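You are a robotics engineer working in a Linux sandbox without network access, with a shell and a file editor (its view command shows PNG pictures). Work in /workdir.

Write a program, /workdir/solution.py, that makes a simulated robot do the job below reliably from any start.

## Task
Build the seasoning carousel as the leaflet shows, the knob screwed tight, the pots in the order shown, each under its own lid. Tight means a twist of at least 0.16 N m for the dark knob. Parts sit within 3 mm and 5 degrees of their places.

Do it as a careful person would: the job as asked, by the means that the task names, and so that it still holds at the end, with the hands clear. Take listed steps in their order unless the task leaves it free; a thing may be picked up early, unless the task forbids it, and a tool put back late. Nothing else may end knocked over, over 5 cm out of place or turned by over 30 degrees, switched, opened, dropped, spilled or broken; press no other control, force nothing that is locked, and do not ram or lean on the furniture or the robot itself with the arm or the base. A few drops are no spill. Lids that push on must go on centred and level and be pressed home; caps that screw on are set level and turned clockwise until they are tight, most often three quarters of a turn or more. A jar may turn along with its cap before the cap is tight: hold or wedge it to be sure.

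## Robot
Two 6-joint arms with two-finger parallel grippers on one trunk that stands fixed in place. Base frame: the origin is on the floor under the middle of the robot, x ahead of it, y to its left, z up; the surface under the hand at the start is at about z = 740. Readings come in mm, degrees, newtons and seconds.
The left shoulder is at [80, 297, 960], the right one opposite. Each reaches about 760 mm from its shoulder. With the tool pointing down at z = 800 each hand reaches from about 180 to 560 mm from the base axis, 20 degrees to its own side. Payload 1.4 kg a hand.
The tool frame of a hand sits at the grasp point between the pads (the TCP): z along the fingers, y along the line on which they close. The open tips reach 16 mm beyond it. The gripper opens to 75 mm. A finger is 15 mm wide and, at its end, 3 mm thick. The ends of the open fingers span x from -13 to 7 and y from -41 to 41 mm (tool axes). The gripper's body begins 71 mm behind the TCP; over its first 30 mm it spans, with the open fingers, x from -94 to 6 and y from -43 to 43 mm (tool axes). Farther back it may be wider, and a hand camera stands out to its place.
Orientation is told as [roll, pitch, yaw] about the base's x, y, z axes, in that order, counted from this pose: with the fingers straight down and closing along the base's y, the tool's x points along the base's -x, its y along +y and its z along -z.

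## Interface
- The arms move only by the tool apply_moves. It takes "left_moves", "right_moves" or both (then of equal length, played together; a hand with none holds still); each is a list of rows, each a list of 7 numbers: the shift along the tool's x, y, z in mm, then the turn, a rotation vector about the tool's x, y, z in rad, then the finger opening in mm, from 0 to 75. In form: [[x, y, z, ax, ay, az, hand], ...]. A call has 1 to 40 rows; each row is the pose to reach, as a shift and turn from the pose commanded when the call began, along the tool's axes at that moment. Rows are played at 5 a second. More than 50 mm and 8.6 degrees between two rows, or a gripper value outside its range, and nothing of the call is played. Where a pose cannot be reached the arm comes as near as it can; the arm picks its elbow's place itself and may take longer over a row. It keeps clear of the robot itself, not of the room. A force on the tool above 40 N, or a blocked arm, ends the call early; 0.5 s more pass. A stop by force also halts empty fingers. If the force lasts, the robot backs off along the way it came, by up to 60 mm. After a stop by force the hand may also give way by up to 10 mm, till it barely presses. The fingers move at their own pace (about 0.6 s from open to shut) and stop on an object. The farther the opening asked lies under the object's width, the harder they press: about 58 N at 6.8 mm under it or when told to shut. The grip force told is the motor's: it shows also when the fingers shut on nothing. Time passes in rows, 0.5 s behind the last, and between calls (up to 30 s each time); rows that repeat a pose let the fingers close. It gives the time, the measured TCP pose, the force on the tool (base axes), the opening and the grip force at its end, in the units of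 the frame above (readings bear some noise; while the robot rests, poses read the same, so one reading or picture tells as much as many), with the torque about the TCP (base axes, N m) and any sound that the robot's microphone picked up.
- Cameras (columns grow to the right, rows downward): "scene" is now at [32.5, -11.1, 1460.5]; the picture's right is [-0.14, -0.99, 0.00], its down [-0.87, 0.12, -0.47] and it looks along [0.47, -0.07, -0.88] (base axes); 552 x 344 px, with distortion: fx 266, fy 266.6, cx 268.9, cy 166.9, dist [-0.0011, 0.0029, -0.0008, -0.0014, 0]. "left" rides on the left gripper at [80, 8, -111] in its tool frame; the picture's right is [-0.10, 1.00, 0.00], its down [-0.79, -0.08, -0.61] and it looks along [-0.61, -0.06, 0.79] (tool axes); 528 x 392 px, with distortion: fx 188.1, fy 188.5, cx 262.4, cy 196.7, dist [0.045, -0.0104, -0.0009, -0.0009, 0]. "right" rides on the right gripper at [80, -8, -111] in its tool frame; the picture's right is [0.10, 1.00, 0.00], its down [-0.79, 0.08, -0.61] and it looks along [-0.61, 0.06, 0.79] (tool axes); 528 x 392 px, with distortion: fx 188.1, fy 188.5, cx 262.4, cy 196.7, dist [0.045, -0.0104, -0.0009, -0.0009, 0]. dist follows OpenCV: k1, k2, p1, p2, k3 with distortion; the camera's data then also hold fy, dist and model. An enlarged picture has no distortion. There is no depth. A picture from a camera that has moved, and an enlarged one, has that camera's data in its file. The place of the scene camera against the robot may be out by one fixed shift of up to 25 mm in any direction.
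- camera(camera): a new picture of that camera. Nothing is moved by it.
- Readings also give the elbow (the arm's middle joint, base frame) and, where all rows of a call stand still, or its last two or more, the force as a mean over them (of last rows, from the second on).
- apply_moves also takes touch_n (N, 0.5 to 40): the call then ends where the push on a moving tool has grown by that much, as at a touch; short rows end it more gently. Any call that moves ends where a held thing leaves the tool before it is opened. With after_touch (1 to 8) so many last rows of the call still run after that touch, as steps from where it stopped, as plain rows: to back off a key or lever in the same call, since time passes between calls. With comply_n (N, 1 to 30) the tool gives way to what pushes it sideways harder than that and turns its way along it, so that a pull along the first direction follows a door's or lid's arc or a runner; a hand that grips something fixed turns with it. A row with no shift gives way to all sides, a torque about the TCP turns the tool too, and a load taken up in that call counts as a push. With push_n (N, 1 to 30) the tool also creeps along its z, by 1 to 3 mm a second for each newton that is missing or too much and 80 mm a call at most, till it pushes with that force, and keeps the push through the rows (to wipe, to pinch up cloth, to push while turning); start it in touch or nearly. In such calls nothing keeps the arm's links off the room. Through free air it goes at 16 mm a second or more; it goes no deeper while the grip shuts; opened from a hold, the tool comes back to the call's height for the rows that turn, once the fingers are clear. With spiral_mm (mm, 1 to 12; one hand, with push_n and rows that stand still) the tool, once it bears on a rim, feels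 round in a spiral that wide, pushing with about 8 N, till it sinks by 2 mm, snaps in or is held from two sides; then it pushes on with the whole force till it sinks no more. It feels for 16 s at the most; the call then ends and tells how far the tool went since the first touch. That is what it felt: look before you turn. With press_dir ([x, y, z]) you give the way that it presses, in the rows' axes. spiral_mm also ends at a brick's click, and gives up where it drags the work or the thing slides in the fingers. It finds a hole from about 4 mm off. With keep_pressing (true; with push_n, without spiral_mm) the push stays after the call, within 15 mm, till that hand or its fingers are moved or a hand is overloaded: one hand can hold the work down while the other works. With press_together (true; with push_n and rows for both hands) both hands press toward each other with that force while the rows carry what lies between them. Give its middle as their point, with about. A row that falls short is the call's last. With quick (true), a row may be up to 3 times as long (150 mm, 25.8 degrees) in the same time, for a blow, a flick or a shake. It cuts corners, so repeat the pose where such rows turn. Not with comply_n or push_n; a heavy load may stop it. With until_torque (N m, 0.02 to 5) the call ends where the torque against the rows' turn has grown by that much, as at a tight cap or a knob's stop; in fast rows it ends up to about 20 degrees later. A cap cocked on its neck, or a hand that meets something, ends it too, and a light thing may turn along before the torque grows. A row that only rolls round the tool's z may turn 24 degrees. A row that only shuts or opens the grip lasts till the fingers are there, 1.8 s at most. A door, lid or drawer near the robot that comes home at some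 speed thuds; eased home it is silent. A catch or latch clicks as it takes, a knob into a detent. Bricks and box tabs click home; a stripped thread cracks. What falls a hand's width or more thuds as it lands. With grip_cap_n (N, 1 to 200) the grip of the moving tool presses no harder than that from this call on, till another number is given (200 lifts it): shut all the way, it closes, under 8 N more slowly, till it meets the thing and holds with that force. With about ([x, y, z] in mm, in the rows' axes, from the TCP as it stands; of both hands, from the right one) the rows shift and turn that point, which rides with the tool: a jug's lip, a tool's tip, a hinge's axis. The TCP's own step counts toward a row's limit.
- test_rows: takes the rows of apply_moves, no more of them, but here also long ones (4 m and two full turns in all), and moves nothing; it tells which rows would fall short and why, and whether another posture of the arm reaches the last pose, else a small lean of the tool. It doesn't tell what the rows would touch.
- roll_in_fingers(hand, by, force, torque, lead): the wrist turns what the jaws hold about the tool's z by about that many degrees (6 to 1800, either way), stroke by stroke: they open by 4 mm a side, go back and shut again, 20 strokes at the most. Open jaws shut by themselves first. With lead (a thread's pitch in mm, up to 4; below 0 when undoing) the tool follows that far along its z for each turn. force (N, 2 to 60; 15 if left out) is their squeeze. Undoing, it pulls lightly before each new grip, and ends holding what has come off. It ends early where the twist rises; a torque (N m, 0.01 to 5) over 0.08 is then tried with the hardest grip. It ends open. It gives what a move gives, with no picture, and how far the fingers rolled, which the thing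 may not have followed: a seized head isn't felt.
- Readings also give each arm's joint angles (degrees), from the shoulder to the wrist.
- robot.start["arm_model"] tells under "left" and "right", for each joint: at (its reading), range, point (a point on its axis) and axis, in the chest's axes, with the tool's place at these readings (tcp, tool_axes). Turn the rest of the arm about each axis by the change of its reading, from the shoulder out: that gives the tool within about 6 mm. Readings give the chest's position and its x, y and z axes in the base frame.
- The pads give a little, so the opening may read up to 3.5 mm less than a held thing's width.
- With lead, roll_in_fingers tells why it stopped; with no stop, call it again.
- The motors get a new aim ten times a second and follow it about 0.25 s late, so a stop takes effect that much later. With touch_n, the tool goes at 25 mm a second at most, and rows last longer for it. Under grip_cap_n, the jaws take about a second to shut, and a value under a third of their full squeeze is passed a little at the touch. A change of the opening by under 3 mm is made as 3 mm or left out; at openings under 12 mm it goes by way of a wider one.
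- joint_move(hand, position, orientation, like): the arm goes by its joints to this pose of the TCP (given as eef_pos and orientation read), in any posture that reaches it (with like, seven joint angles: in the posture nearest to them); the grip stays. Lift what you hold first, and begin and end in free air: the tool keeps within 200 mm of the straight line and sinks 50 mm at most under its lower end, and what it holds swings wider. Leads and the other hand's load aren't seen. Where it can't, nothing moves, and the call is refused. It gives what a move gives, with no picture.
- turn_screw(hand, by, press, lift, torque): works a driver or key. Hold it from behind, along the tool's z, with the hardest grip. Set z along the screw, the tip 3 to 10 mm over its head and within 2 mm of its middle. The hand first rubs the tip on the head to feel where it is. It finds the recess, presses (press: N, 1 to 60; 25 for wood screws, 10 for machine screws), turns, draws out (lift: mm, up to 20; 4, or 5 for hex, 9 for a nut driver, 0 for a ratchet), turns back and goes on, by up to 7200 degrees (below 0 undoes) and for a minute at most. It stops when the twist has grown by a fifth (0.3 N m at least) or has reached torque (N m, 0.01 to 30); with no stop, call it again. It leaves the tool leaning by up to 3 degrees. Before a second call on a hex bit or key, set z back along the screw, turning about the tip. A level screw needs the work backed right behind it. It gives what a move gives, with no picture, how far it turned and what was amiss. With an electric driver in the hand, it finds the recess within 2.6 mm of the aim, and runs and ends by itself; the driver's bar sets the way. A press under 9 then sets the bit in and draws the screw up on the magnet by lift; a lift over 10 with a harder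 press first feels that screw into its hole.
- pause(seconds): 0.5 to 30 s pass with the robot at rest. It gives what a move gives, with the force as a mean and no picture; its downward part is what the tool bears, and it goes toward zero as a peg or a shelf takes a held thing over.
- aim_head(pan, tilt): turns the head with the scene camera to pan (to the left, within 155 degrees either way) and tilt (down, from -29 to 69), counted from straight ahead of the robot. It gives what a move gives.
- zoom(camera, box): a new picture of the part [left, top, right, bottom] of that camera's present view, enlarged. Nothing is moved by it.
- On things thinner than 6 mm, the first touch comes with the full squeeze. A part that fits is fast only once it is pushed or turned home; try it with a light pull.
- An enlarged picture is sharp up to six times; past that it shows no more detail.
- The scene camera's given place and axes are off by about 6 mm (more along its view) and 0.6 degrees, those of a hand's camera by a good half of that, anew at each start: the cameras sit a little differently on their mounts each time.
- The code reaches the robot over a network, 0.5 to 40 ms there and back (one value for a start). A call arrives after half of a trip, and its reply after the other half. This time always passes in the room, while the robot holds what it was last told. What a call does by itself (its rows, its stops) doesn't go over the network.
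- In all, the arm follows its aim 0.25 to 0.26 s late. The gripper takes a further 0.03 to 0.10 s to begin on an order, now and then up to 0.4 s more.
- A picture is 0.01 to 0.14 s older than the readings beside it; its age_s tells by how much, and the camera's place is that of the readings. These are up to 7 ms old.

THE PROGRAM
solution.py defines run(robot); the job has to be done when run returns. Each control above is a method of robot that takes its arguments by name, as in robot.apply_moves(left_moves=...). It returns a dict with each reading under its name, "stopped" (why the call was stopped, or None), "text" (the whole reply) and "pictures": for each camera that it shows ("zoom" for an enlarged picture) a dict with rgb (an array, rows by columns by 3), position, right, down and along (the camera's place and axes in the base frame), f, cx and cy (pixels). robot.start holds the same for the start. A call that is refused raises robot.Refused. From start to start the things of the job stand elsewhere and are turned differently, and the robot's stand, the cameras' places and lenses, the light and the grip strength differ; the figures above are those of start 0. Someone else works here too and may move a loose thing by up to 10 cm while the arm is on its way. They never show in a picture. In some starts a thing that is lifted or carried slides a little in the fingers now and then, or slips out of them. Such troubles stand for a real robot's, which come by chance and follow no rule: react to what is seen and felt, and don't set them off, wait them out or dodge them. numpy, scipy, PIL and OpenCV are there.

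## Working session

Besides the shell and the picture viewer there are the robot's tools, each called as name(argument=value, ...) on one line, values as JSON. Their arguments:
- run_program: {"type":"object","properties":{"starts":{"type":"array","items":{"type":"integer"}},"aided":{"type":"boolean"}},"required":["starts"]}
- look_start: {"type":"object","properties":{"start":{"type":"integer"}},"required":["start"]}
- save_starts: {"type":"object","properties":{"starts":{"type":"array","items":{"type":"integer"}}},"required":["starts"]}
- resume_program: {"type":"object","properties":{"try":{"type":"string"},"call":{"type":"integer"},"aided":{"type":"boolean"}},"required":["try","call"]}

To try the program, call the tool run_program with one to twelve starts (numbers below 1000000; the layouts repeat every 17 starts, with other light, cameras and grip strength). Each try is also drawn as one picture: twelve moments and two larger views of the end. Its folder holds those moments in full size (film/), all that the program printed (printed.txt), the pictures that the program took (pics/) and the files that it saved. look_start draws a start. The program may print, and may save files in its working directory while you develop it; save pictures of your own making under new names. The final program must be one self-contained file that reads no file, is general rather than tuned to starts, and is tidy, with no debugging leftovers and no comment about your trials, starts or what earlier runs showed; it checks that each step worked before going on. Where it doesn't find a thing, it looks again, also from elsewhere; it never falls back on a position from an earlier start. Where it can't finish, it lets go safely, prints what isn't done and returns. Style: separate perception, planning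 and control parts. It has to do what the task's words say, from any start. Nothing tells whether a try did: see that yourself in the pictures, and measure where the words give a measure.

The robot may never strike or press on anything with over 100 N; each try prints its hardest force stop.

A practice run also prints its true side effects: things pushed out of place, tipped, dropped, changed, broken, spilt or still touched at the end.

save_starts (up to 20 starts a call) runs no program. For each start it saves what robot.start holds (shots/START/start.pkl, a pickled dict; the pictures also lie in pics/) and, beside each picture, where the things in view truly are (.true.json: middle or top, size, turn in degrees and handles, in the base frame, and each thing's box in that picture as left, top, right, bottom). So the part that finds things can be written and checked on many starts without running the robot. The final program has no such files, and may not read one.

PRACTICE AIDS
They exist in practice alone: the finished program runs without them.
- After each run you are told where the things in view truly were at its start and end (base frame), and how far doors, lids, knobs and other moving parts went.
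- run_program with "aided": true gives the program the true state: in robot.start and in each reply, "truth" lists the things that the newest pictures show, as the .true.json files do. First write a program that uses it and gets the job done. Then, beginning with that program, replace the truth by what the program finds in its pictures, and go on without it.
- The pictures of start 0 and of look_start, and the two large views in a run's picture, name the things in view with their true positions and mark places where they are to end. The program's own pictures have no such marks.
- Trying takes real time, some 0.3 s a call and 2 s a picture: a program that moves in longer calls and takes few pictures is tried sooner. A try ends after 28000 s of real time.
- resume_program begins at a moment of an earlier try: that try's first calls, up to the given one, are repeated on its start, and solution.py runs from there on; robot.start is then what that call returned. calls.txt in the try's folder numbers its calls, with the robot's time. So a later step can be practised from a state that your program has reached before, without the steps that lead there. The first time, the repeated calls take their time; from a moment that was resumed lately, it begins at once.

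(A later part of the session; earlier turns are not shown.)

View /workdir/pics/sheet0.png

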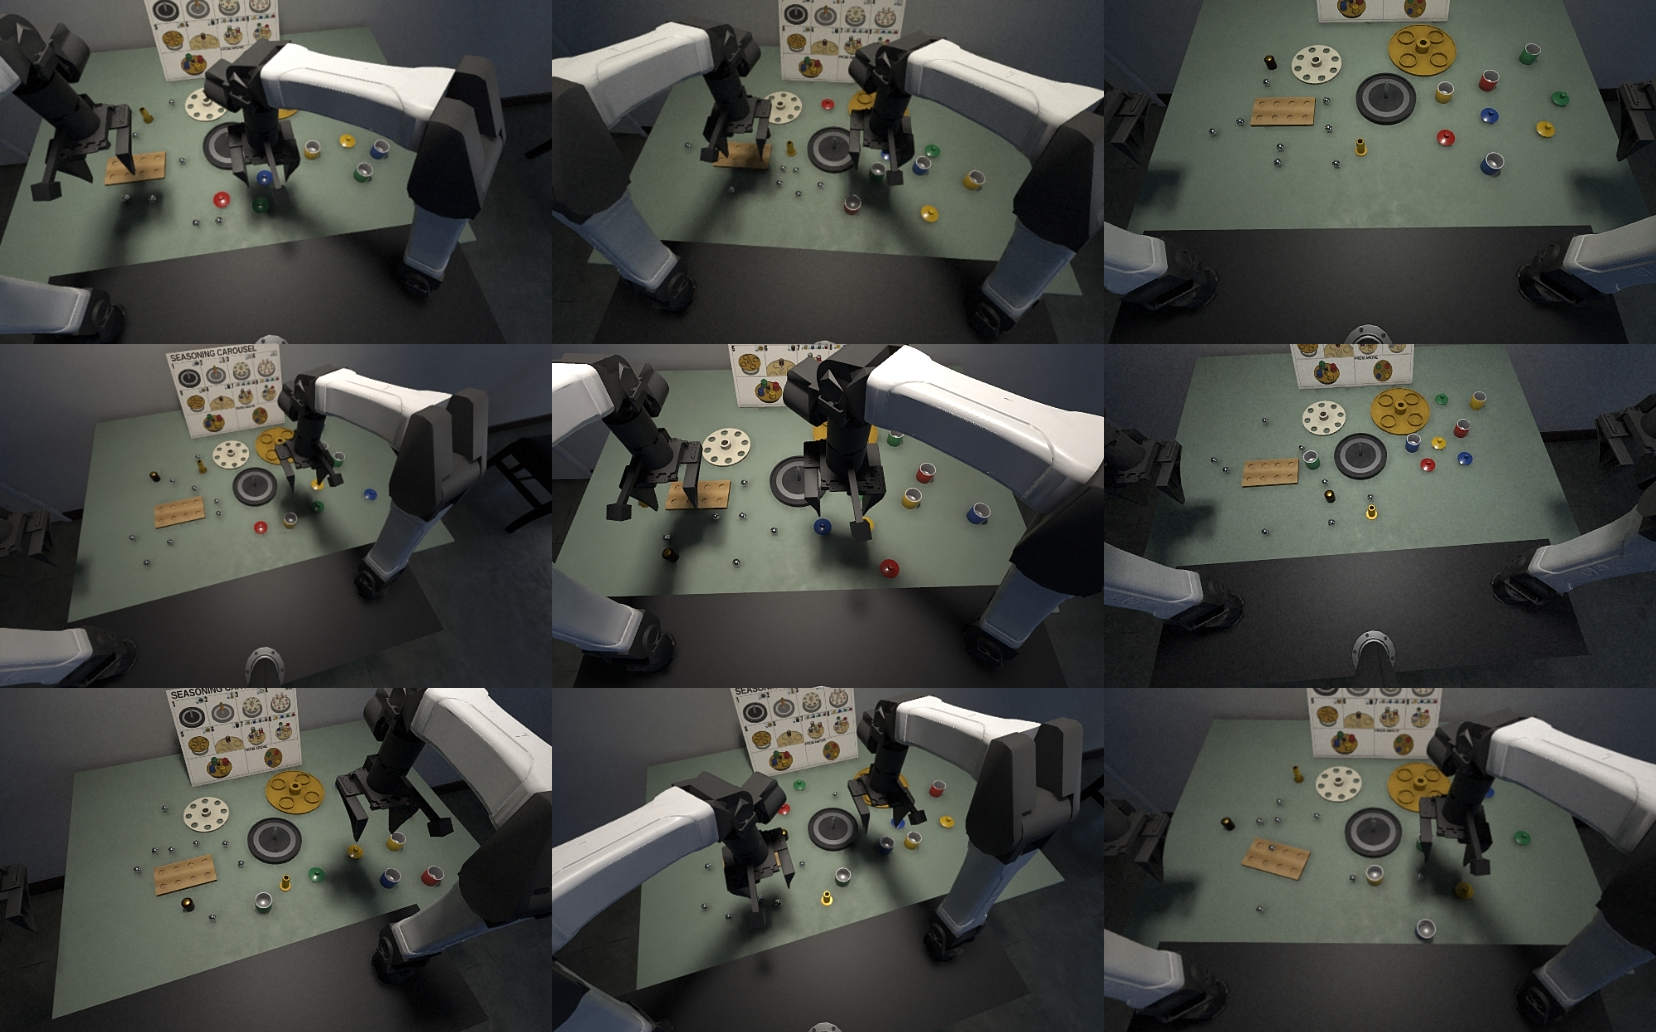

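View /workdir/pics/sheet1.png

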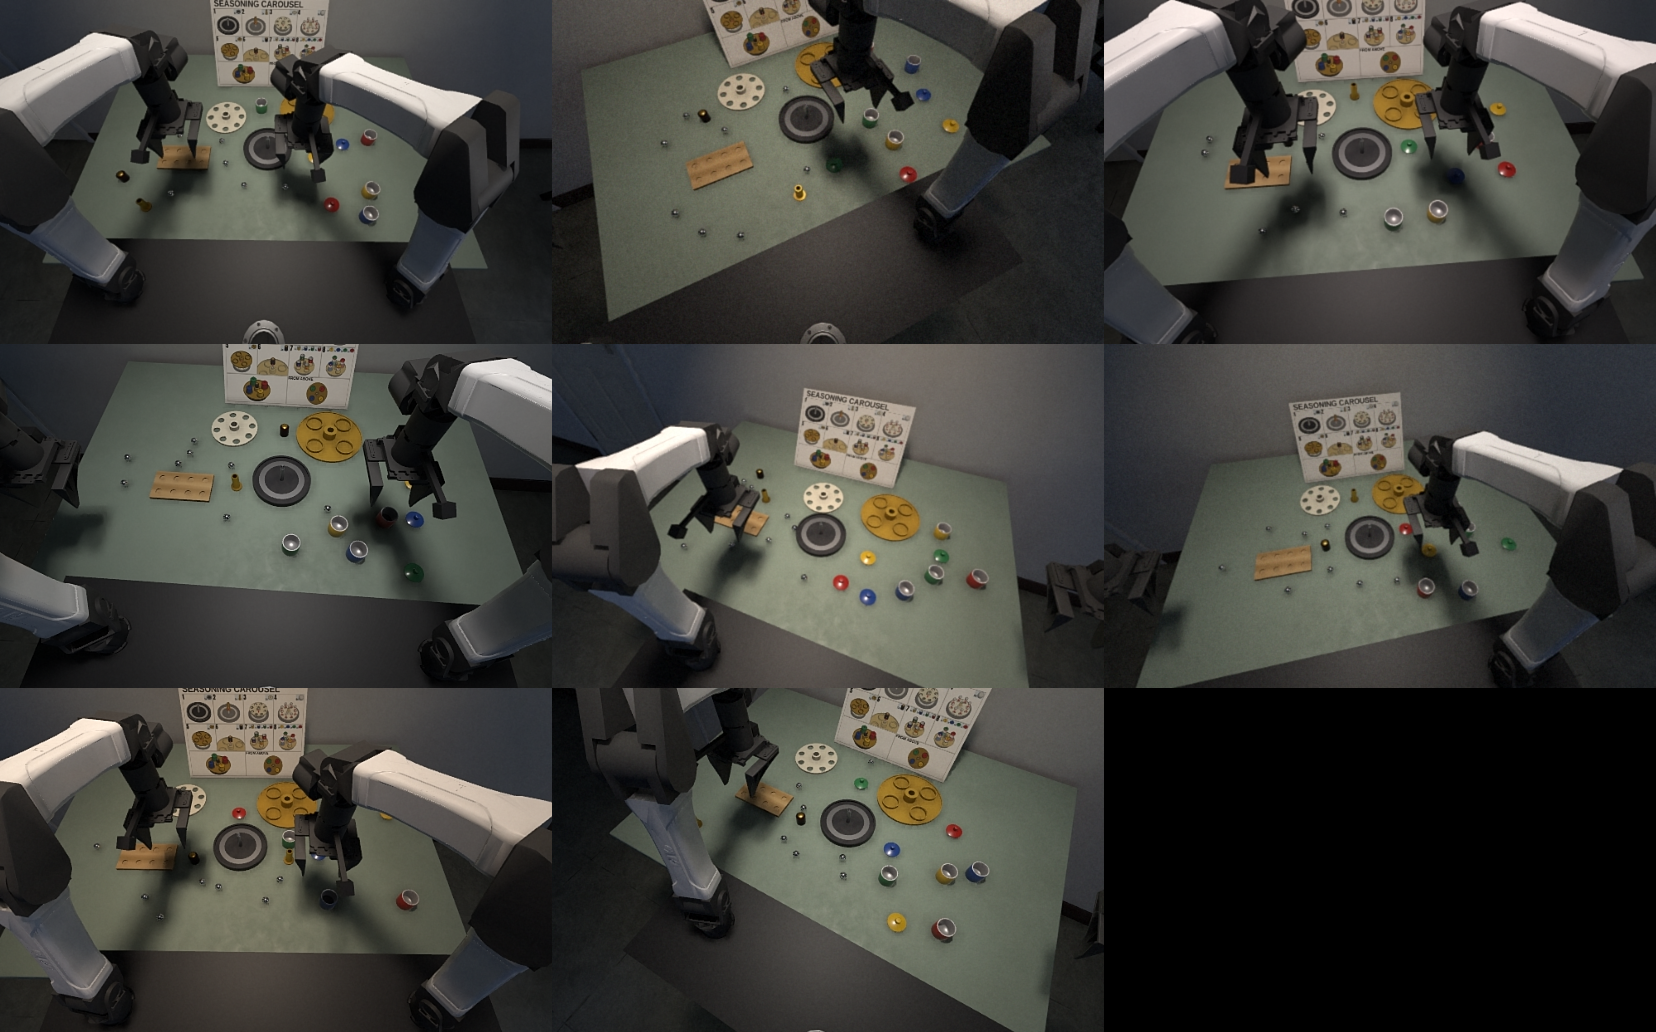

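look_start(start=2)

```text
time_s: 0.0
left_eef_pos: [266.4, 452.5, 955.3]
left_orientation: [-0.2, 1.1, 0.1]
left_force: [0.0, 0.0, 0.1]
left_torque: [0.01, 0.02, 0.01]
left_grip_width: 74.9
left_finger_force: 0.0
left_joint angles: [-31.2, 5.8, 0.0, 104.3, 70.9, 90.4, -31.1]
left_elbow: [100.0, 324.0, 1222.8]
right_eef_pos: [255.0, -471.4, 982.3]
right_orientation: [-0.7, 0.6, -0.4]
right_force: [-1.0, -0.1, -0.1]
right_torque: [0.01, 0.01, 0.03]
right_grip_width: 74.9
right_finger_force: 0.0
right_joint angles: [-35.1, 4.9, 0.0, 99.1, 76.1, 91.0, -34.7]
right_elbow: [94.8, -323.9, 1222.9]
chest position: [-0.0, 0.1, 959.9]
chest axes: [[1.0, -0.0004, 0.0], [0.0004, 1.0, 0.0], [0.0, 0.0, 1.0]]
head pan, tilt: [-0.3, 65.8]
pictures: runs/002_start2/pics/000_scene.png, runs/002_start2/pics/000_right.png, runs/002_start2/pics/000_left.png
```

```bash
cd /workdir; cat > solution.py <<'EOF'
import numpy as np, pickle
def run(robot):
    print([m for m in dir(robot) if not m.startswith('_')])
    print(robot.start.get('truth'))
    r=robot.aim_head(pan=0,tilt=38)
    print(r['text']); print(r.keys())
    r=robot.camera(camera='scene')
    print(r['text']); print(r.keys())
    for box in ([180,60,380,260],[200,80,300,170],[270,80,370,170],[200,160,300,250],[270,160,370,250]):
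        r=robot.zoom(camera='scene',box=box)
        p=r['pictures']['zoom']
        print({k:(v.shape if k=='rgb' else v) for k,v in p.items()}, r['time_s'] if 'time_s' in r else None)
    print(r['text'])
    r=robot.aim_head(pan=0,tilt=58)
    r=robot.camera(camera='scene')
    for box in ([90,40,280,160],[230,40,420,160],[90,120,280,240],[230,120,420,240]):
        r=robot.zoom(camera='scene',box=box)
    print(r.get('truth'))
EOF
```

```text
(no output)
```

run_program(starts=[2], aided=true)

```text
start 2: the program ran to its end; ended at 3 s after 13 calls; force stops 0; side effects: none; picture: runs/003_start2/film.png
truly, at the start (base frame, mm): brass bush middle [392.0, 20.0, 766.0], turned 109.0 degrees; ball cage middle [687.0, 155.0, 752.0], turned 18.0 degrees; steel ball middle [352.0, 83.0, 750.0], turned -128.0 degrees; steel ball middle [358.0, 231.0, 750.0], turned -20.0 degrees; steel ball middle [457.0, 107.0, 750.0], turned 94.0 degrees; steel ball middle [548.0, 117.0, 750.0], turned 70.0 degrees; steel ball middle [401.0, 229.0, 750.0], turned 18.0 degrees; steel ball middle [449.0, 415.0, 750.0], turned 44.0 degrees; steel ball middle [481.0, 348.0, 750.0], turned 88.0 degrees; steel ball middle [614.0, 295.0, 750.0], turned -29.0 degrees; gold platter middle [740.0, -167.0, 756.0], turned -89.0 degrees; red pot middle [600.0, -344.0, 761.0], turned -26.0 degrees; red lid middle [425.0, -205.0, 754.0], turned 74.0 degrees; green pot middle [698.0, -484.0, 761.0], turned 169.0 degrees; green lid middle [546.0, -542.0, 754.0], turned -152.0 degrees; blue pot middle [340.0, -307.0, 761.0], turned 3.0 degrees
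truly, at the end (base frame, mm): brass bush middle [392.0, 20.0, 766.0], turned 109.0 degrees; ball cage middle [687.0, 155.0, 752.0], turned 18.0 degrees; steel ball middle [352.0, 83.0, 750.0], turned -128.0 degrees; steel ball middle [358.0, 231.0, 750.0], turned -20.0 degrees; steel ball middle [457.0, 107.0, 750.0], turned 94.0 degrees; steel ball middle [548.0, 117.0, 750.0], turned 70.0 degrees; steel ball middle [401.0, 229.0, 750.0], turned 18.0 degrees; steel ball middle [449.0, 415.0, 750.0], turned 44.0 degrees; steel ball middle [481.0, 348.0, 750.0], turned 88.0 degrees; steel ball middle [614.0, 295.0, 750.0], turned -29.0 degrees; gold platter middle [740.0, -167.0, 756.0], turned -89.0 degrees; red pot middle [600.0, -344.0, 761.0], turned -26.0 degrees; red lid middle [425.0, -205.0, 754.0], turned 74.0 degrees; green pot middle [698.0, -484.0, 761.0], turned 169.0 degrees; green lid middle [546.0, -542.0, 754.0], turned -152.0 degrees; blue pot middle [340.0, -307.0, 761.0], turned 3.0 degrees
t': array([ 8.e-04, -1.e+00,  0.e+00]), 'down': array([-6.17e-01, -5.00e-04, -7.87e-01]), 'along': array([ 7.87e-01,  7.00e-04, -6.17e-01]), 'f': 1127.7, 'cx': 78.7, 'cy': 26.4, 'age_s': 0.113, 'rgb': (347, 552, 3)} None
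3.85 times; it has an f, cx and cy of its own
[{'name': 'brass bush', 'centre': [392.0, 20.0, 766.0], 'size': [32.0, 32.0, 53.0], 'yaw': 109.0, 'tilt': 0, 'foot_top_z': [740.0, 793.0]}, {'name': 'ball cage', 'centre': [687.0, 155.0, 752.0], 'size': [149.0, 149.0, 23.0], 'yaw': 18.0, 'tilt': 0, 'foot_top_z': [740.0, 763.0]}, {'name': 'steel ball', 'centre': [352.0, 83.0, 750.0], 'size': [20.0, 20.0, 20.0], 'yaw': -128.0, 'tilt': 0, 'foot_top_z': [740.0, 760.0]}, {'name': 'steel ball', 'centre': [358.0, 231.0, 750.0], 'size': [20.0, 20.0, 20.0], 'yaw': -20.0, 'tilt': 0, 'foot_top_z': [740.0, 760.0]}, {'name': 'steel ball', 'centre': [457.0, 107.0, 750.0], 'size': [20.0, 20.0, 20.0], 'yaw': 94.0, 'tilt': 0, 'foot_top_z': [740.0, 760.0]}, {'name': 'steel ball', 'centre': [548.0, 117.0, 750.0], 'size': [20.0, 20.0, 20.0], 'yaw': 70.0, 'tilt': 0, 'foot_top_z': [740.0, 760.0]}, {'name': 'steel ball', 'centre': [401.0, 229.0, 750.0], 'size': [20.0, 20.0, 20.0], 'yaw': 18.0, 'tilt': 0, 'foot_top_z': [740.0, 760.0]}, {'name': 'steel ball', 'centre': [449.0, 415.0, 750.0], 'size': [20.0, 20.0, 20.0], 'yaw': 44.0, 'tilt': 0, 'foot_top_z': [740.0, 760.0]}, {'name': 'steel ball', 'centre': [481.0, 348.0, 750.0], 'size': [20.0, 20.0, 20.0], 'yaw': 88.0, 'tilt': 0, 'foot_top_z': [740.0, 760.0]}, {'name': 'steel ball', 'centre': [614.0, 295.0, 750.0], 'size': [20.0, 20.0, 20.0], 'yaw': -29.0, 'tilt': 0, 'foot_top_z': [740.0, 760.0]}, {'name': 'gold platter', 'centre': [740.0, -167.0, 756.0], 'size': [210.0, 210.0, 32.0], 'yaw': -89.0, 'tilt': 0, 'foot_top_z': [740.0, 772.0]}, {'name': 'red pot', 'centre': [600.0, -344.0, 761.0], 'size': [46.0, 46.0, 42.0], 'yaw': -26.0, 'tilt': 0, 'foot_top_z': [740.0, 782.0]}, {'name': 'red lid', 'centre': [425.0, -205.0, 754.0], 'size': [48.0, 48.0, 28.0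], 'yaw': 74.0, 'tilt': 0, 'foot_top_z': [740.0, 768.0]}, {'name': 'green pot', 'centre': [698.0, -484.0, 761.0], 'size': [46.0, 46.0, 42.0], 'yaw': 169.0, 'tilt': 0, 'foot_top_z': [740.0, 782.0]}, {'name': 'green lid', 'centre': [546.0, -542.0, 754.0], 'size': [48.0, 48.0, 28.0], 'yaw': -152.0, 'tilt': 0, 'foot_top_z': [740.0, 768.0]}, {'name': 'blue pot', 'centre': [340.0, -307.0, 761.0], 'size': [46.0, 46.0, 42.0], 'yaw': 3.0, 'tilt': 0, 'foot_top_z': [740.0, 782.0]}]
```

```bash
cd /workdir; ls runs/003_start2 runs/003_start2/pics; cut -c1-400 runs/003_start2/printed.txt | head -80; cat runs/003_start2/calls.txt
```

```text
runs/003_start2:
calls.txt
film
film.png
pics
printed.txt
solution.py

runs/003_start2/pics:
000_left.json
000_left.png
000_right.json
000_right.png
000_scene.json
000_scene.png
002_scene.json
002_scene.png
003_zoom.json
003_zoom.png
004_zoom.json
004_zoom.png
005_zoom.json
005_zoom.png
006_zoom.json
006_zoom.png
007_zoom.json
007_zoom.png
009_scene.json
009_scene.png
010_zoom.json
010_zoom.png
011_zoom.json
011_zoom.png
012_zoom.json
012_zoom.png
013_zoom.json
013_zoom.png
['Refused', 'start']
[{'name': 'brass bush', 'centre': [392.0, 20.0, 766.0], 'size': [32.0, 32.0, 53.0], 'yaw': 109.0, 'tilt': 0, 'foot_top_z': [740.0, 793.0]}, {'name': 'ball cage', 'centre': [687.0, 155.0, 752.0], 'size': [149.0, 149.0, 23.0], 'yaw': 18.0, 'tilt': 0, 'foot_top_z': [740.0, 763.0]}, {'name': 'steel ball', 'centre': [352.0, 83.0, 750.0], 'size': [20.0, 20.0, 20.0], 'yaw': -128.0, 'tilt': 0, 'foot_top_z
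time_s: 1.4
left_eef_pos: [266.3, 452.4, 955.3]
left_orientation: [-0.2, 1.1, 0.0]
left_force: [-0.4, 0.1, 0.6]
left_torque: [-0.05, -0.03, 0.02]
left_grip_width: 74.9
left_finger_force: 0.1
left_joint angles: [-31.1, 5.8, 0.0, 104.3, 70.9, 90.4, -31.1]
left_elbow: [100.0, 324.0, 1222.8]
right_eef_pos: [255.2, -471.3, 982.3]
right_orientation: [-0.8, 0.7, -0.3]
right_force: [-0.3, 1.0, -0.8]
right_torque: [-0.03, 0.03, 0.04]
right_grip_width: 74.9
right_finger_force: 0.1
right_joint angles: [-35.1, 4.9, 0.0, 99.1, 76.1, 91.0, -34.7]
right_elbow: [94.8, -323.9, 1222.9]
chest position: [-0.0, 0.1, 959.9]
chest axes: [[1.0, 0.0, 0.0], [0.0, 1.0, 0.0], [0.0, 0.0, 1.0]]
head pan, tilt: [0.0, 38.1]
dict_keys(['stopped', 'text', 'time_s', 'left_eef_pos', 'left_orientation', 'left_force', 'left_torque', 'left_grip_width', 'left_finger_force', 'left_joint angles', 'left_elbow', 'right_eef_pos', 'right_orientation', 'right_force', 'right_torque', 'right_grip_width', 'right_finger_force', 'right_joint angles', 'right_elbow', 'chest position', 'chest axes', 'head pan, tilt', 'truth', 'pictures'])
taken
dict_keys(['stopped', 'text', 'taken', 'truth', 'pictures'])
{'position': array([6.4600e+01, 1.0000e-01, 1.5001e+03]), 'right': array([ 8.e-04, -1.e+00,  0.e+00]), 'down': array([-6.17e-01, -5.00e-04, -7.87e-01]), 'along': array([ 7.87e-01,  7.00e-04, -6.17e-01]), 'f': 508.0, 'cx': 256.3, 'cy': 184.9, 'age_s': 0.133, 'rgb': (347, 552, 3)} None
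{'position': array([6.4600e+01, 1.0000e-01, 1.5001e+03]), 'right': array([ 8.e-04, -1.e+00,  0.e+00]), 'down': array([-6.17e-01, -5.00e-04, -7.87e-01]), 'along': array([ 7.87e-01,  7.00e-04, -6.17e-01]), 'f': 1130.9, 'cx': 348.8, 'cy': 334.7, 'age_s': 0.13, 'rgb': (347, 552, 3)} None
{'position': array([6.4600e+01, 1.0000e-01, 1.5001e+03]), 'right': array([ 8.e-04, -1.e+00,  0.e+00]), 'down': array([-6.17e-01, -5.00e-04, -7.87e-01]), 'along': array([ 7.87e-01,  7.00e-04, -6.17e-01]), 'f': 1129.8, 'cx': 78.4, 'cy': 334.4, 'age_s': 0.113, 'rgb': (347, 552, 3)} None
{'position': array([6.4600e+01, 1.0000e-01, 1.5001e+03]), 'right': array([ 8.e-04, -1.e+00,  0.e+00]), 'down': array([-6.17e-01, -5.00e-04, -7.87e-01]), 'along': array([ 7.87e-01,  7.00e-04, -6.17e-01]), 'f': 1128.8, 'cx': 348.7, 'cy': 26.4, 'age_s': 0.13, 'rgb': (347, 552, 3)} None
{'position': array([6.4600e+01, 1.0000e-01, 1.5001e+03]), 'right': array([ 8.e-04, -1.e+00,  0.e+00]), 'down': array([-6.17e-01, -5.00e-04, -7.87e-01]), 'along': array([ 7.87e-01,  7.00e-04, -6.17e-01]), 'f': 1127.7, 'cx': 78.7, 'cy': 26.4, 'age_s': 0.113, 'rgb': (347, 552, 3)} None
3.85 times; it has an f, cx and cy of its own
[{'name': 'brass bush', 'centre': [392.0, 20.0, 766.0], 'size': [32.0, 32.0, 53.0], 'yaw': 109.0, 'tilt': 0, 'foot_top_z': [740.0, 793.0]}, {'name': 'ball cage', 'centre': [687.0, 155.0, 752.0], 'size': [149.0, 149.0, 23.0], 'yaw': 18.0, 'tilt': 0, 'foot_top_z': [740.0, 763.0]}, {'name': 'steel ball', 'centre': [352.0, 83.0, 750.0], 'size': [20.0, 20.0, 20.0], 'yaw': -128.0, 'tilt': 0, 'foot_top_z
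1 1.4 s aim_head
2 1.4 s camera
3 1.4 s zoom
4 1.5 s zoom
5 1.5 s zoom
6 1.6 s zoom
7 1.6 s zoom
8 2.9 s aim_head
9 2.9 s camera
10 3.0 s zoom
11 3.0 s zoom
12 3.0 s zoom
13 3.1 s zoom
```

```bash
cd /workdir; cat > sheet.py <<'EOF'
import sys
from PIL import Image, ImageDraw
# usage: sheet.py out cols scale files...
out,cols,scale=sys.argv[1],int(sys.argv[2]),float(sys.argv[3])
fs=sys.argv[4:]
ims=[Image.open(f).convert('RGB') for f in fs]
ims=[i.resize((int(i.width*scale),int(i.height*scale)),Image.LANCZOS) for i in ims]
w=max(i.width for i in ims);h=max(i.height for i in ims)
rows=(len(ims)+cols-1)//cols
S=Image.new('RGB',(w*cols,h*rows))
for k,i in enumerate(ims):
    ImageDraw.Draw(i).text((2,2),fs[k].split('/')[-1],fill=(255,255,0))
    S.paste(i,((k%cols)*w,(k//cols)*h))
S.save(out)
EOF
python3 sheet.py pics/a.png 2 1.5 runs/003_start2/pics/00{4,5,6,7}_zoom.png; python3 sheet.py pics/b.png 2 1.5 runs/003_start2/pics/01{0,1,2,3}_zoom.png
```

```text
(no output)
```

View /workdir/pics/a.png

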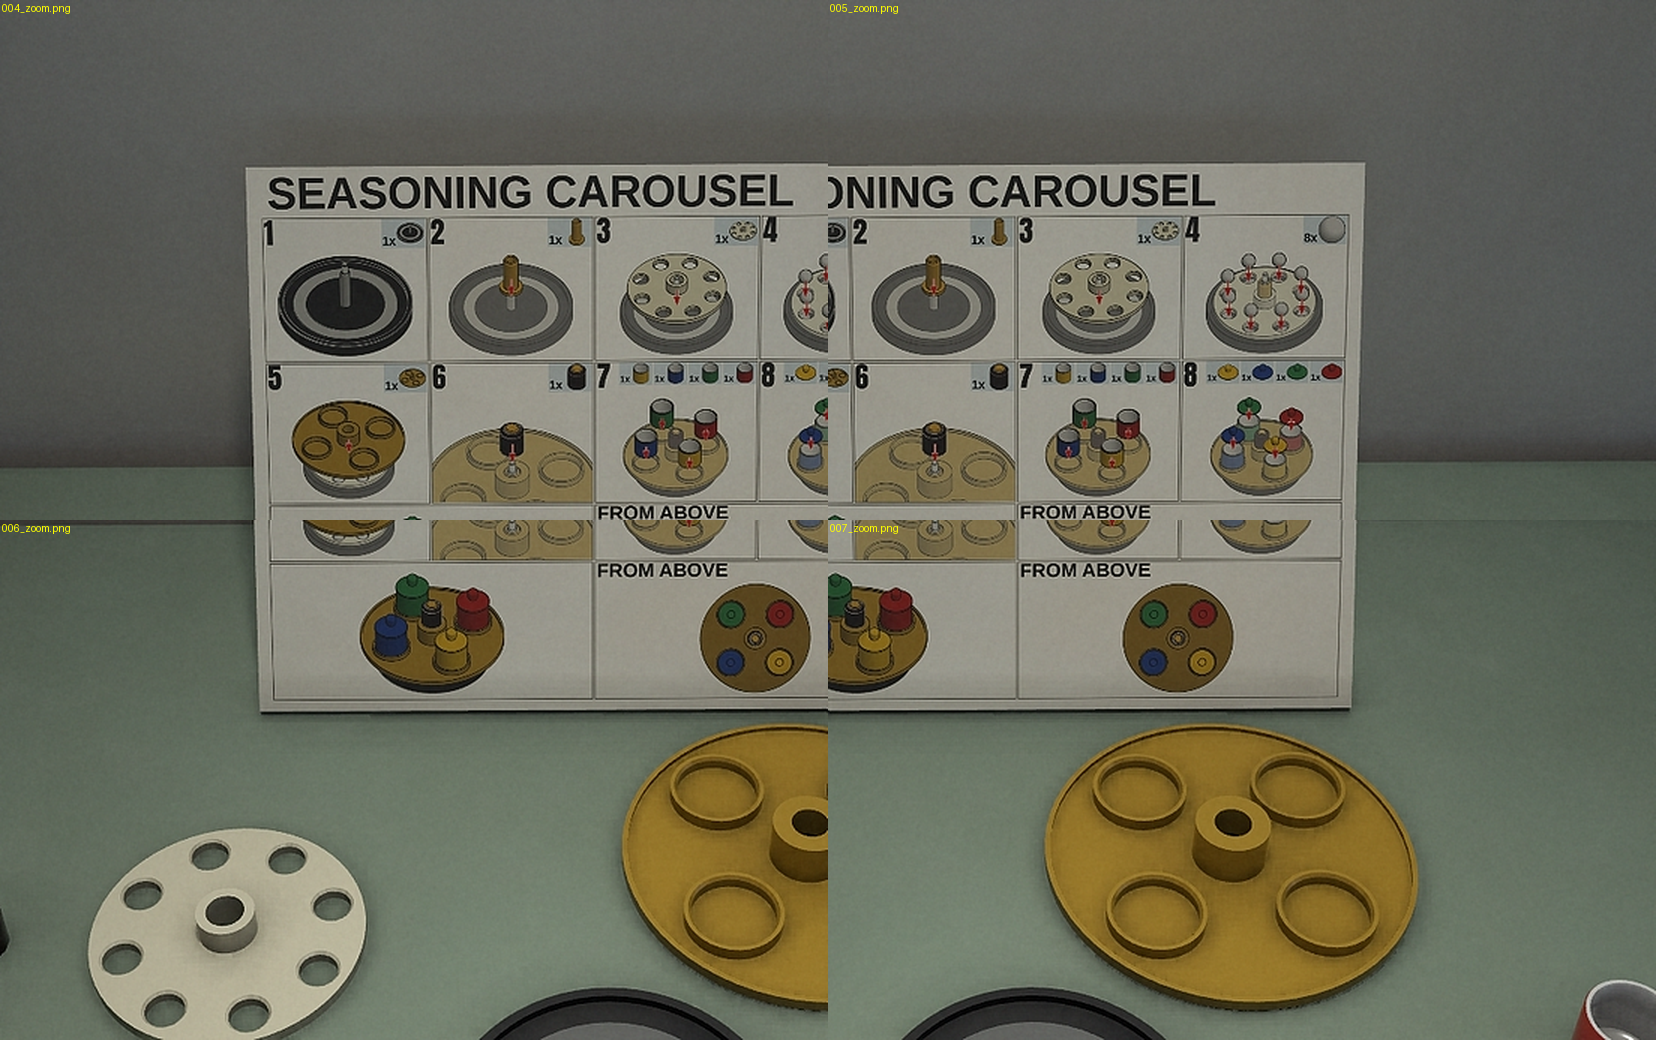

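View /workdir/pics/b.png

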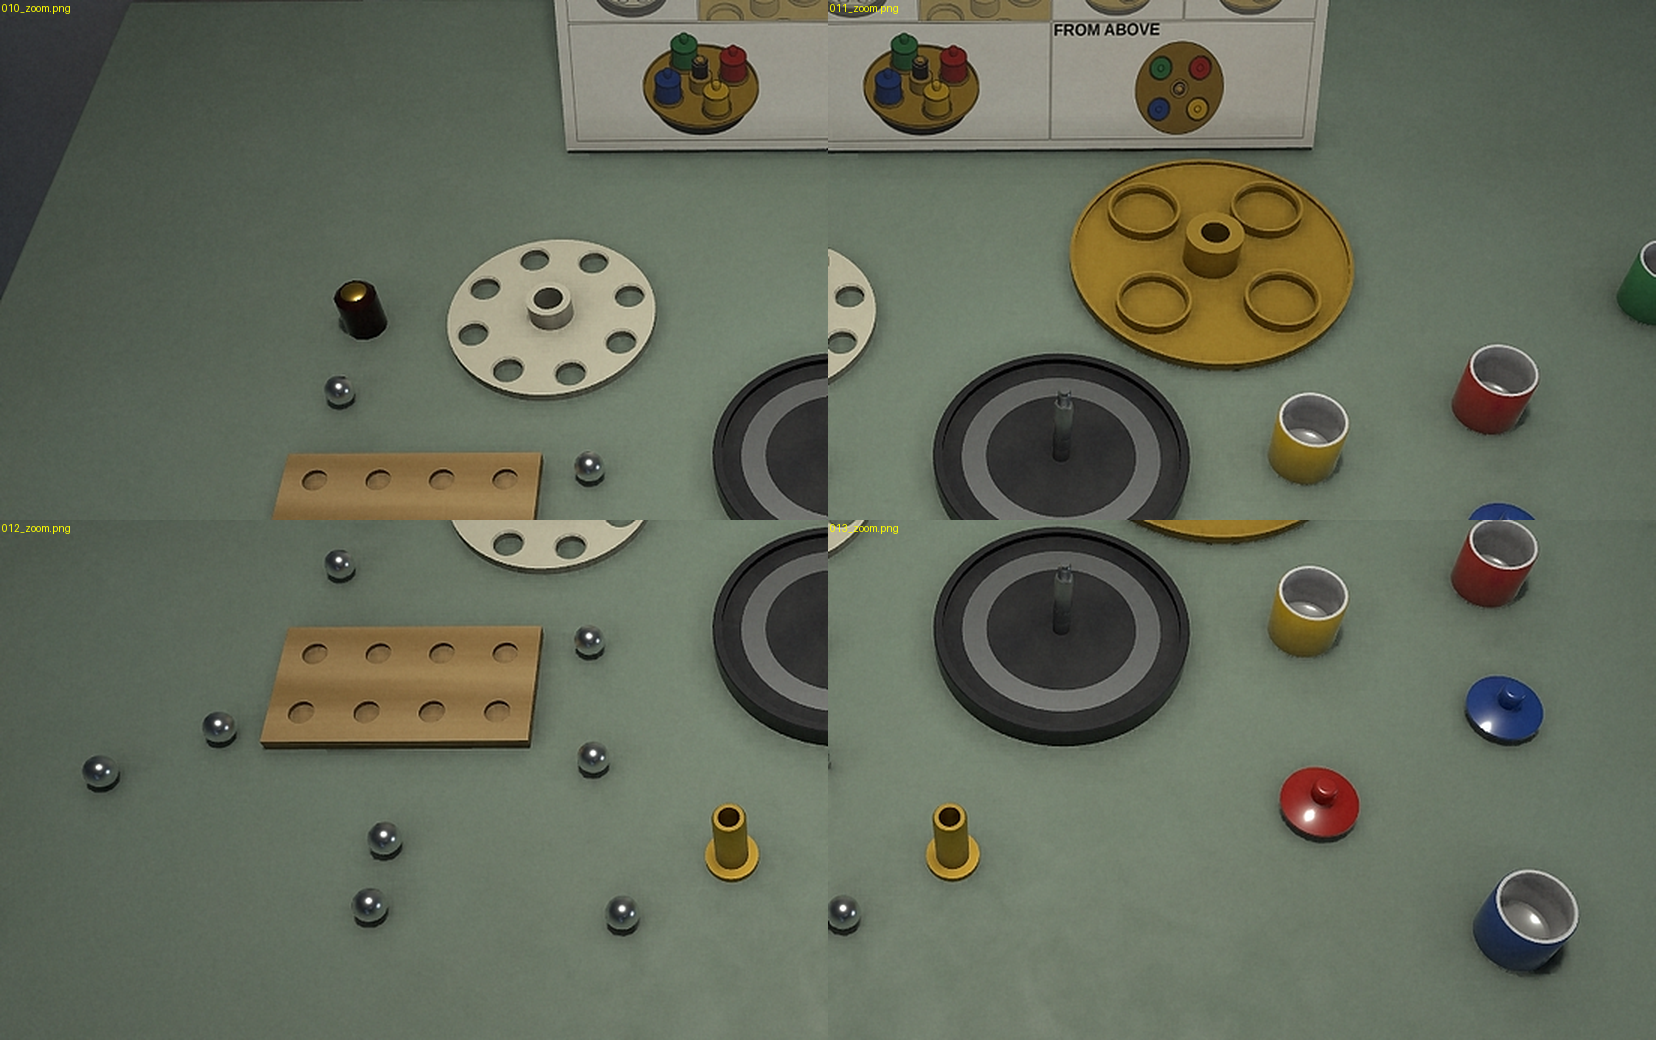

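View /workdir/runs/003_start2/film.png

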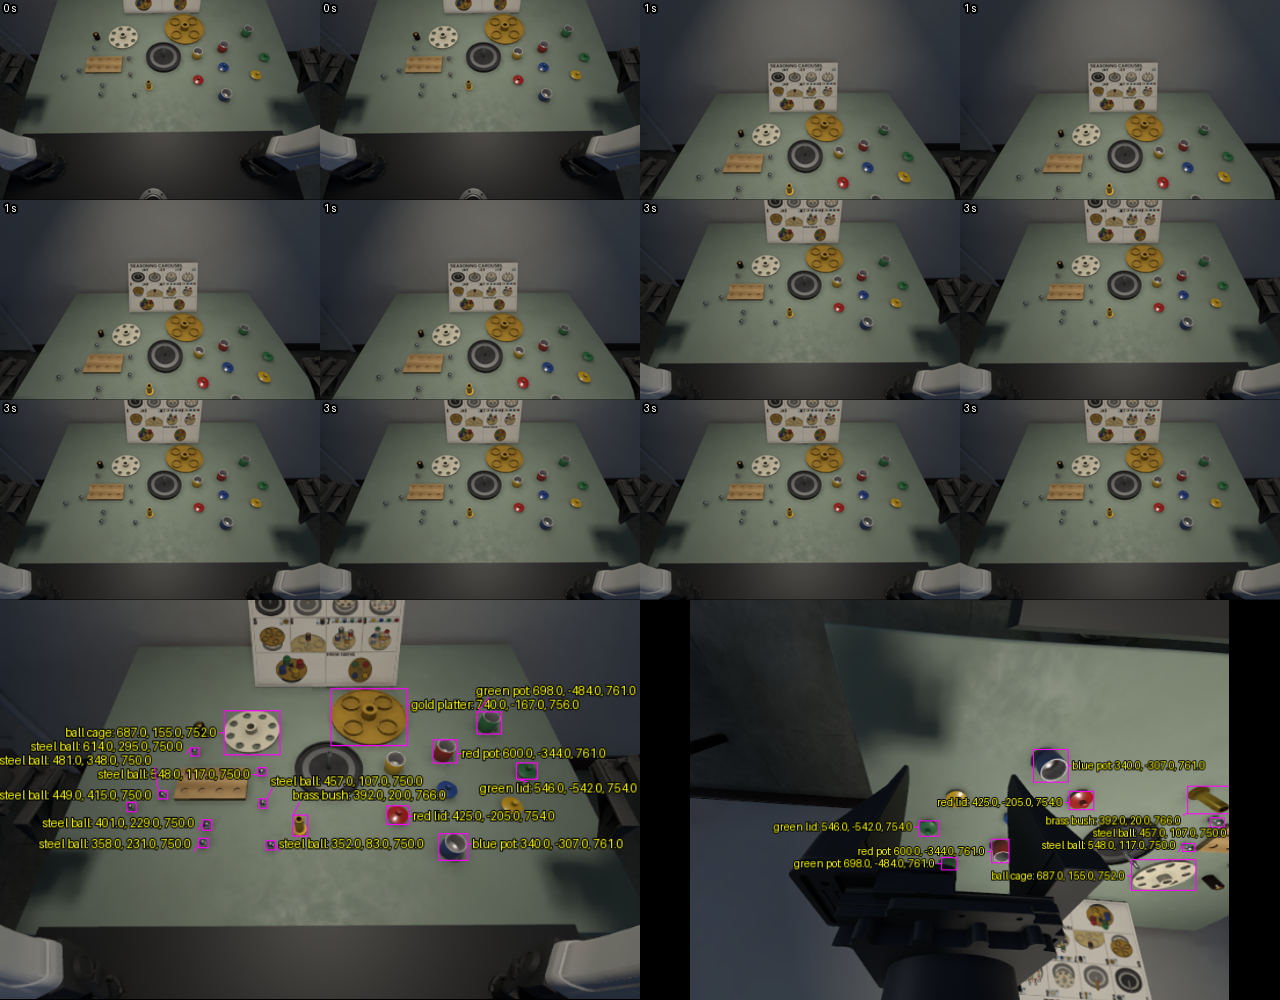

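```bash
cd /workdir; cat > reach.py <<'EOF'
import json,pickle,numpy as np,cv2
for s in range(17):
    seen={}
    for c in ['scene','right','left']:
        d=json.load(open(f'shots/{s}/pics/000_{c}.true.json'))
        for t in d['things']:
            seen[(t['name'],tuple(t['centre']))]=t
    out=[]
    for (n,c),t in seen.items():
        rl=np.hypot(c[0]-60,c[1]-300); rr=np.hypot(c[0]-60,c[1]+300)
        r=min(rl,rr)
        if r>560 or t['tilt'] or r<260: out.append(f"{n.split()[-1]}({c[0]:.0f},{c[1]:.0f}){'L' if rl<rr else 'R'}{r:.0f}"+(f" tilt{t['tilt']} z{c[2]}" if t['tilt'] else ''))
    print(s,' '.join(out))
# base positions by eye from sheet
px={0:(229,146),1:(281,150),2:(282,99),3:(255,142),4:(246,137),5:(256,112),6:(274,152),7:(281,141),8:(269,144),9:(267,149),10:(254,119),11:(258,152),12:(281,137),13:(269,191),14:(266,193),15:(240,158),16:(296,135)}
for s,(u,v) in px.items():
    p=pickle.load(open(f'shots/{s}/start.pkl','rb'))['pictures']['scene']
    d=p['along']+p['right']*(u-p['cx'])/p['f']+p['down']*(v-p['cy'])/p['f']
    c=p['position']+d*(750-p['position'][2])/d[2]
    print(s,c.round(),np.hypot(c[0]-60,c[1]-300).round(),np.hypot(c[0]-60,c[1]+300).round())
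EOF
python3 reach.py
```

```text
0 bush(649,313)L589 cage(687,116)L653 ball(270,158)L254 ball(683,376)L628 ball(706,235)L649 platter(690,-117)R656 pot(680,-305)R620
1 cage(674,194)L623 ball(750,347)L692 platter(685,-150)R643 lid(697,29)L692
2 cage(687,155)L644 platter(740,-167)R693 pot(698,-484)R664
3 bush(634,84)L613 cage(685,-40)R677 ball(702,95)L674 ball(305,297)L245 platter(685,-250)R627
4 cage(641,279)L581 ball(261,205)L222 platter(690,-98)R662 lid(235,-178)R213 pot(650,-252)R592
5 cage(673,118)L639 ball(269,285)L210 ball(669,319)L609 platter(685,-150)R643 lid(724,-305)R664
6 cage(674,-15)R677 ball(733,113)L698 ball(561,36)L566 platter(687,-334)R628
7 cage(699,86)L674 ball(646,-255)R588 platter(639,-432)R594 pot(550,-615)R583 lid(638,-58)R627 lid(733,-142)R691
8 bush(714,249)L656 cage(694,115)L660 ball(266,287)L206 ball(442,286)L382 tilt13 z756.0 platter(685,-150)R643 pot(213,-127)R231
9 bush(286,371)L237 cage(647,159)L604 ball(641,328)L582 platter(685,-150)R643 lid(299,-202)R258 pot(690,26)L687 lid(582,-506)R561 pot(262,-304)R202
10 cage(695,-52)R682 ball(670,131)L633 ball(569,38)L572 ball(639,-185)R590 platter(685,-350)R627 pot(676,-501)R648 lid(215,-380)R174 pot(547,-604)R574
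11 bush(729,12)L728 cage(690,148)L648 ball(295,254)L239 ball(642,290)L582 platter(685,-150)R643 pot(685,-335)R626
12 cage(700,163)L654 ball(632,282)L572 platter(688,-144)R647 lid(689,-395)R636 lid(254,-341)R198 pot(293,-199)R254
13 cage(668,251)L610 ball(495,293)L435 tilt142 z750.0 platter(668,-5)R676 pot(652,-183)R603
14 bush(689,-75)R668 cage(709,55)L694 ball(576,38)L579 platter(685,-250)R627 pot(289,-224)R241 pot(260,-342)R204
15 cage(700,311)L640 ball(271,302)L211 ball(620,460)L582 platter(685,-50)R673 lid(640,114)L609
16 cage(705,424)L657 ball(778,243)L720 platter(691,67)L673 lid(635,-97)R610 lid(672,231)L616
0 [503.  50. 750.] 509.0 565.0
1 [528.   2. 750.] 555.0 557.0
2 [563. -42. 750.] 608.0 565.0
3 [510. -88. 750.] 594.0 498.0
4 [511.  55. 750.] 513.0 574.0
5 [525.  -5. 750.] 556.0 551.0
6 [ 515. -198.  750.] 674.0 466.0
7 [ 509. -217.  750.] 685.0 457.0
8 [501.   1. 750.] 532.0 534.0
9 [512.   8. 750.] 538.0 547.0
10 [ 512. -210.  750.] 682.0 461.0
11 [527.  -9. 750.] 560.0 550.0
12 [516.   3. 750.] 544.0 548.0
13 [513. 209. 750.] 462.0 681.0
14 [ 511. -102.  750.] 604.0 492.0
15 [500. 100. 750.] 483.0 595.0
16 [509. 210. 750.] 458.0 679.0
```

```bash
mkdir -p /workdir/dev; cd /workdir; cat > dev/base0.py <<'EOF'
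import numpy as np, pickle, cv2
from scipy.spatial.transform import Rotation as Rot
np.set_printoptions(precision=1,suppress=True,linewidth=200)
R0=np.diag([-1.,1,-1])
def rv(v): return Rot.from_rotvec(v).as_matrix()
def lg(R): return Rot.from_matrix(R).as_rotvec()
def rpy(o): return Rot.from_euler('xyz',o,degrees=True).as_matrix()@R0
def to_rpy(R): return Rot.from_matrix(R@R0).as_euler('xyz',degrees=True)
def leanR(az,lean,roll=0): return rv([0,0,np.radians(az)])@rv([0,-np.radians(lean),0])@R0@rv([0,0,np.radians(roll)])
class Kin:
    def __init__(s,m,chest):
        ix=[0,1,3,4,5,6]
        s.at=np.radians(np.array(m['at'])[ix]); s.rng=np.radians(np.array(m['range'])[ix])
        s.pt=np.array(m['point'])[ix]+chest; s.ax=np.array(m['axis'])[ix]; s.ax/=np.linalg.norm(s.ax,axis=1)[:,None]
        s.p=np.array(m['tcp'])+chest; s.R=Rot.from_matrix(np.array(m['tool_axes']).T).as_matrix()
    def fk(s,q,jac=False):
        R=np.eye(3);t=np.zeros(3);A=[];P=[]
        for i in range(6):
            A.append(R@s.ax[i]);P.append(R@s.pt[i]+t)
            r=rv(s.ax[i]*(q[i]-s.at[i]))
            t=t+R@(s.pt[i]-r@s.pt[i]);R=R@r
        p=R@s.p+t
        if not jac: return p,R@s.R
        A=np.array(A);P=np.array(P)
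        return p,R@s.R,np.vstack([np.cross(A,p-P).T,A.T]),P
    def ik(s,p,R,q):
        q=q.copy()
        for it in range(60):
            a,B,J,_=s.fk(q,True)
            e=np.r_[p-a,200*lg(R@B.T)];J=J.copy();J[3:]*=200
            if np.linalg.norm(e)<0.05: break
            dq=np.linalg.solve(J.T@J+25*np.eye(6),J.T@e)
            dq*=min(1,0.3/np.abs(dq).max())
            q=np.clip(q+dq,s.rng[:,0],s.rng[:,1]); q[2]=max(q[2],np.radians(16))
        return q,np.linalg.norm(e)
class Bot:
    def __init__(s,robot):
        s.r=robot;s.last=robot.start;s.log=[];s.open={'left':75,'right':75}
        s.cmd={h:s.pose(h) for h in('left','right')}
    def pose(s,h): return np.array(s.last[h+'_eef_pos']),rpy(s.last[h+'_orientation'])
    def call(s,name,**k):
        r=getattr(s.r,name)(**k)
        if 'time_s' in r: s.last=r
        s.log.append((name,k,r))
        return r
    def rel(s,h,dp,dR=np.eye(3),opening=None,step=40,hold=0,**k):
        p,R=s.cmd[h]
        if opening is not None: s.open[h]=opening
        d=R.T@np.array(dp,float);w=R.T@lg(dR)
        n=int(max(1,np.ceil(np.linalg.norm(d)/step),np.ceil(np.degrees(np.linalg.norm(w))/7)))
        rows=[[*(d*(i+1)/n),*(w*(i+1)/n),s.open[h]] for i in range(n)]
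        rows=[[float(x) for x in r] for r in rows+[rows[-1]]*hold]
        r=s.call('apply_moves',**{h+'_moves':rows},**k)
        s.cmd[h]=(p+dp,dR@R)
        return r
    def to(s,h,p,R,**k):
        a,B=s.cmd[h]
        return s.rel(h,np.array(p,float)-a,R@B.T,**k)
    def show(s,h,tag=''):
        p,R=s.pose(h);a,B=s.cmd[h];r=s.last
        print(tag,h,'t',r['time_s'],'p',p,'err',p-a,np.degrees(lg(R@B.T)),'q',r[h+'_joint angles'],'F',r[h+'_force'],'w',r[h+'_grip_width'],r['stopped'],list(r['pictures']))
    def save(s,name='log.pkl'): pickle.dump((s.r.start,s.log),open(name,'wb'))
EOF
cat > dev/e1.py <<'EOF'
import time
def run(robot):
    b=Bot(robot)
    h='right'
    b.show(h)
    t=time.time()
    r=b.to(h,[400,-200,900],leanR(10,0)); b.show(h,'go'); print(r['text'],time.time()-t)
    r=b.call('pause',seconds=1); b.show(h,'pause')
    for d in ([1,0,0],[1,0,0],[1,0,0],[1,0,0],[2,0,0],[2,0,0],[-1,0,0],[-1,0,0],[-2,0,0],[-2,0,0],[-2,0,0],[-2,0,0],[-2,0,0],[0,2,0],[0,2,0],[0,2,0],[0,2,0],[0,-2,0],[0,-2,0],[0,-2,0],[0,-2,0],[0,-2,0],[0,0,2],[0,0,2],[0,0,2],[0,0,2],[0,0,2],[0,0,-2],[0,0,-2],[0,0,-2],[0,0,-2],[0,0,-2],[0,0,-2]):
        b.rel(h,d); b.show(h,str(d))
    print(time.time()-t)
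    b.save()
EOF
cat dev/base0.py dev/e1.py > solution.py
```

```text
(no output)
```

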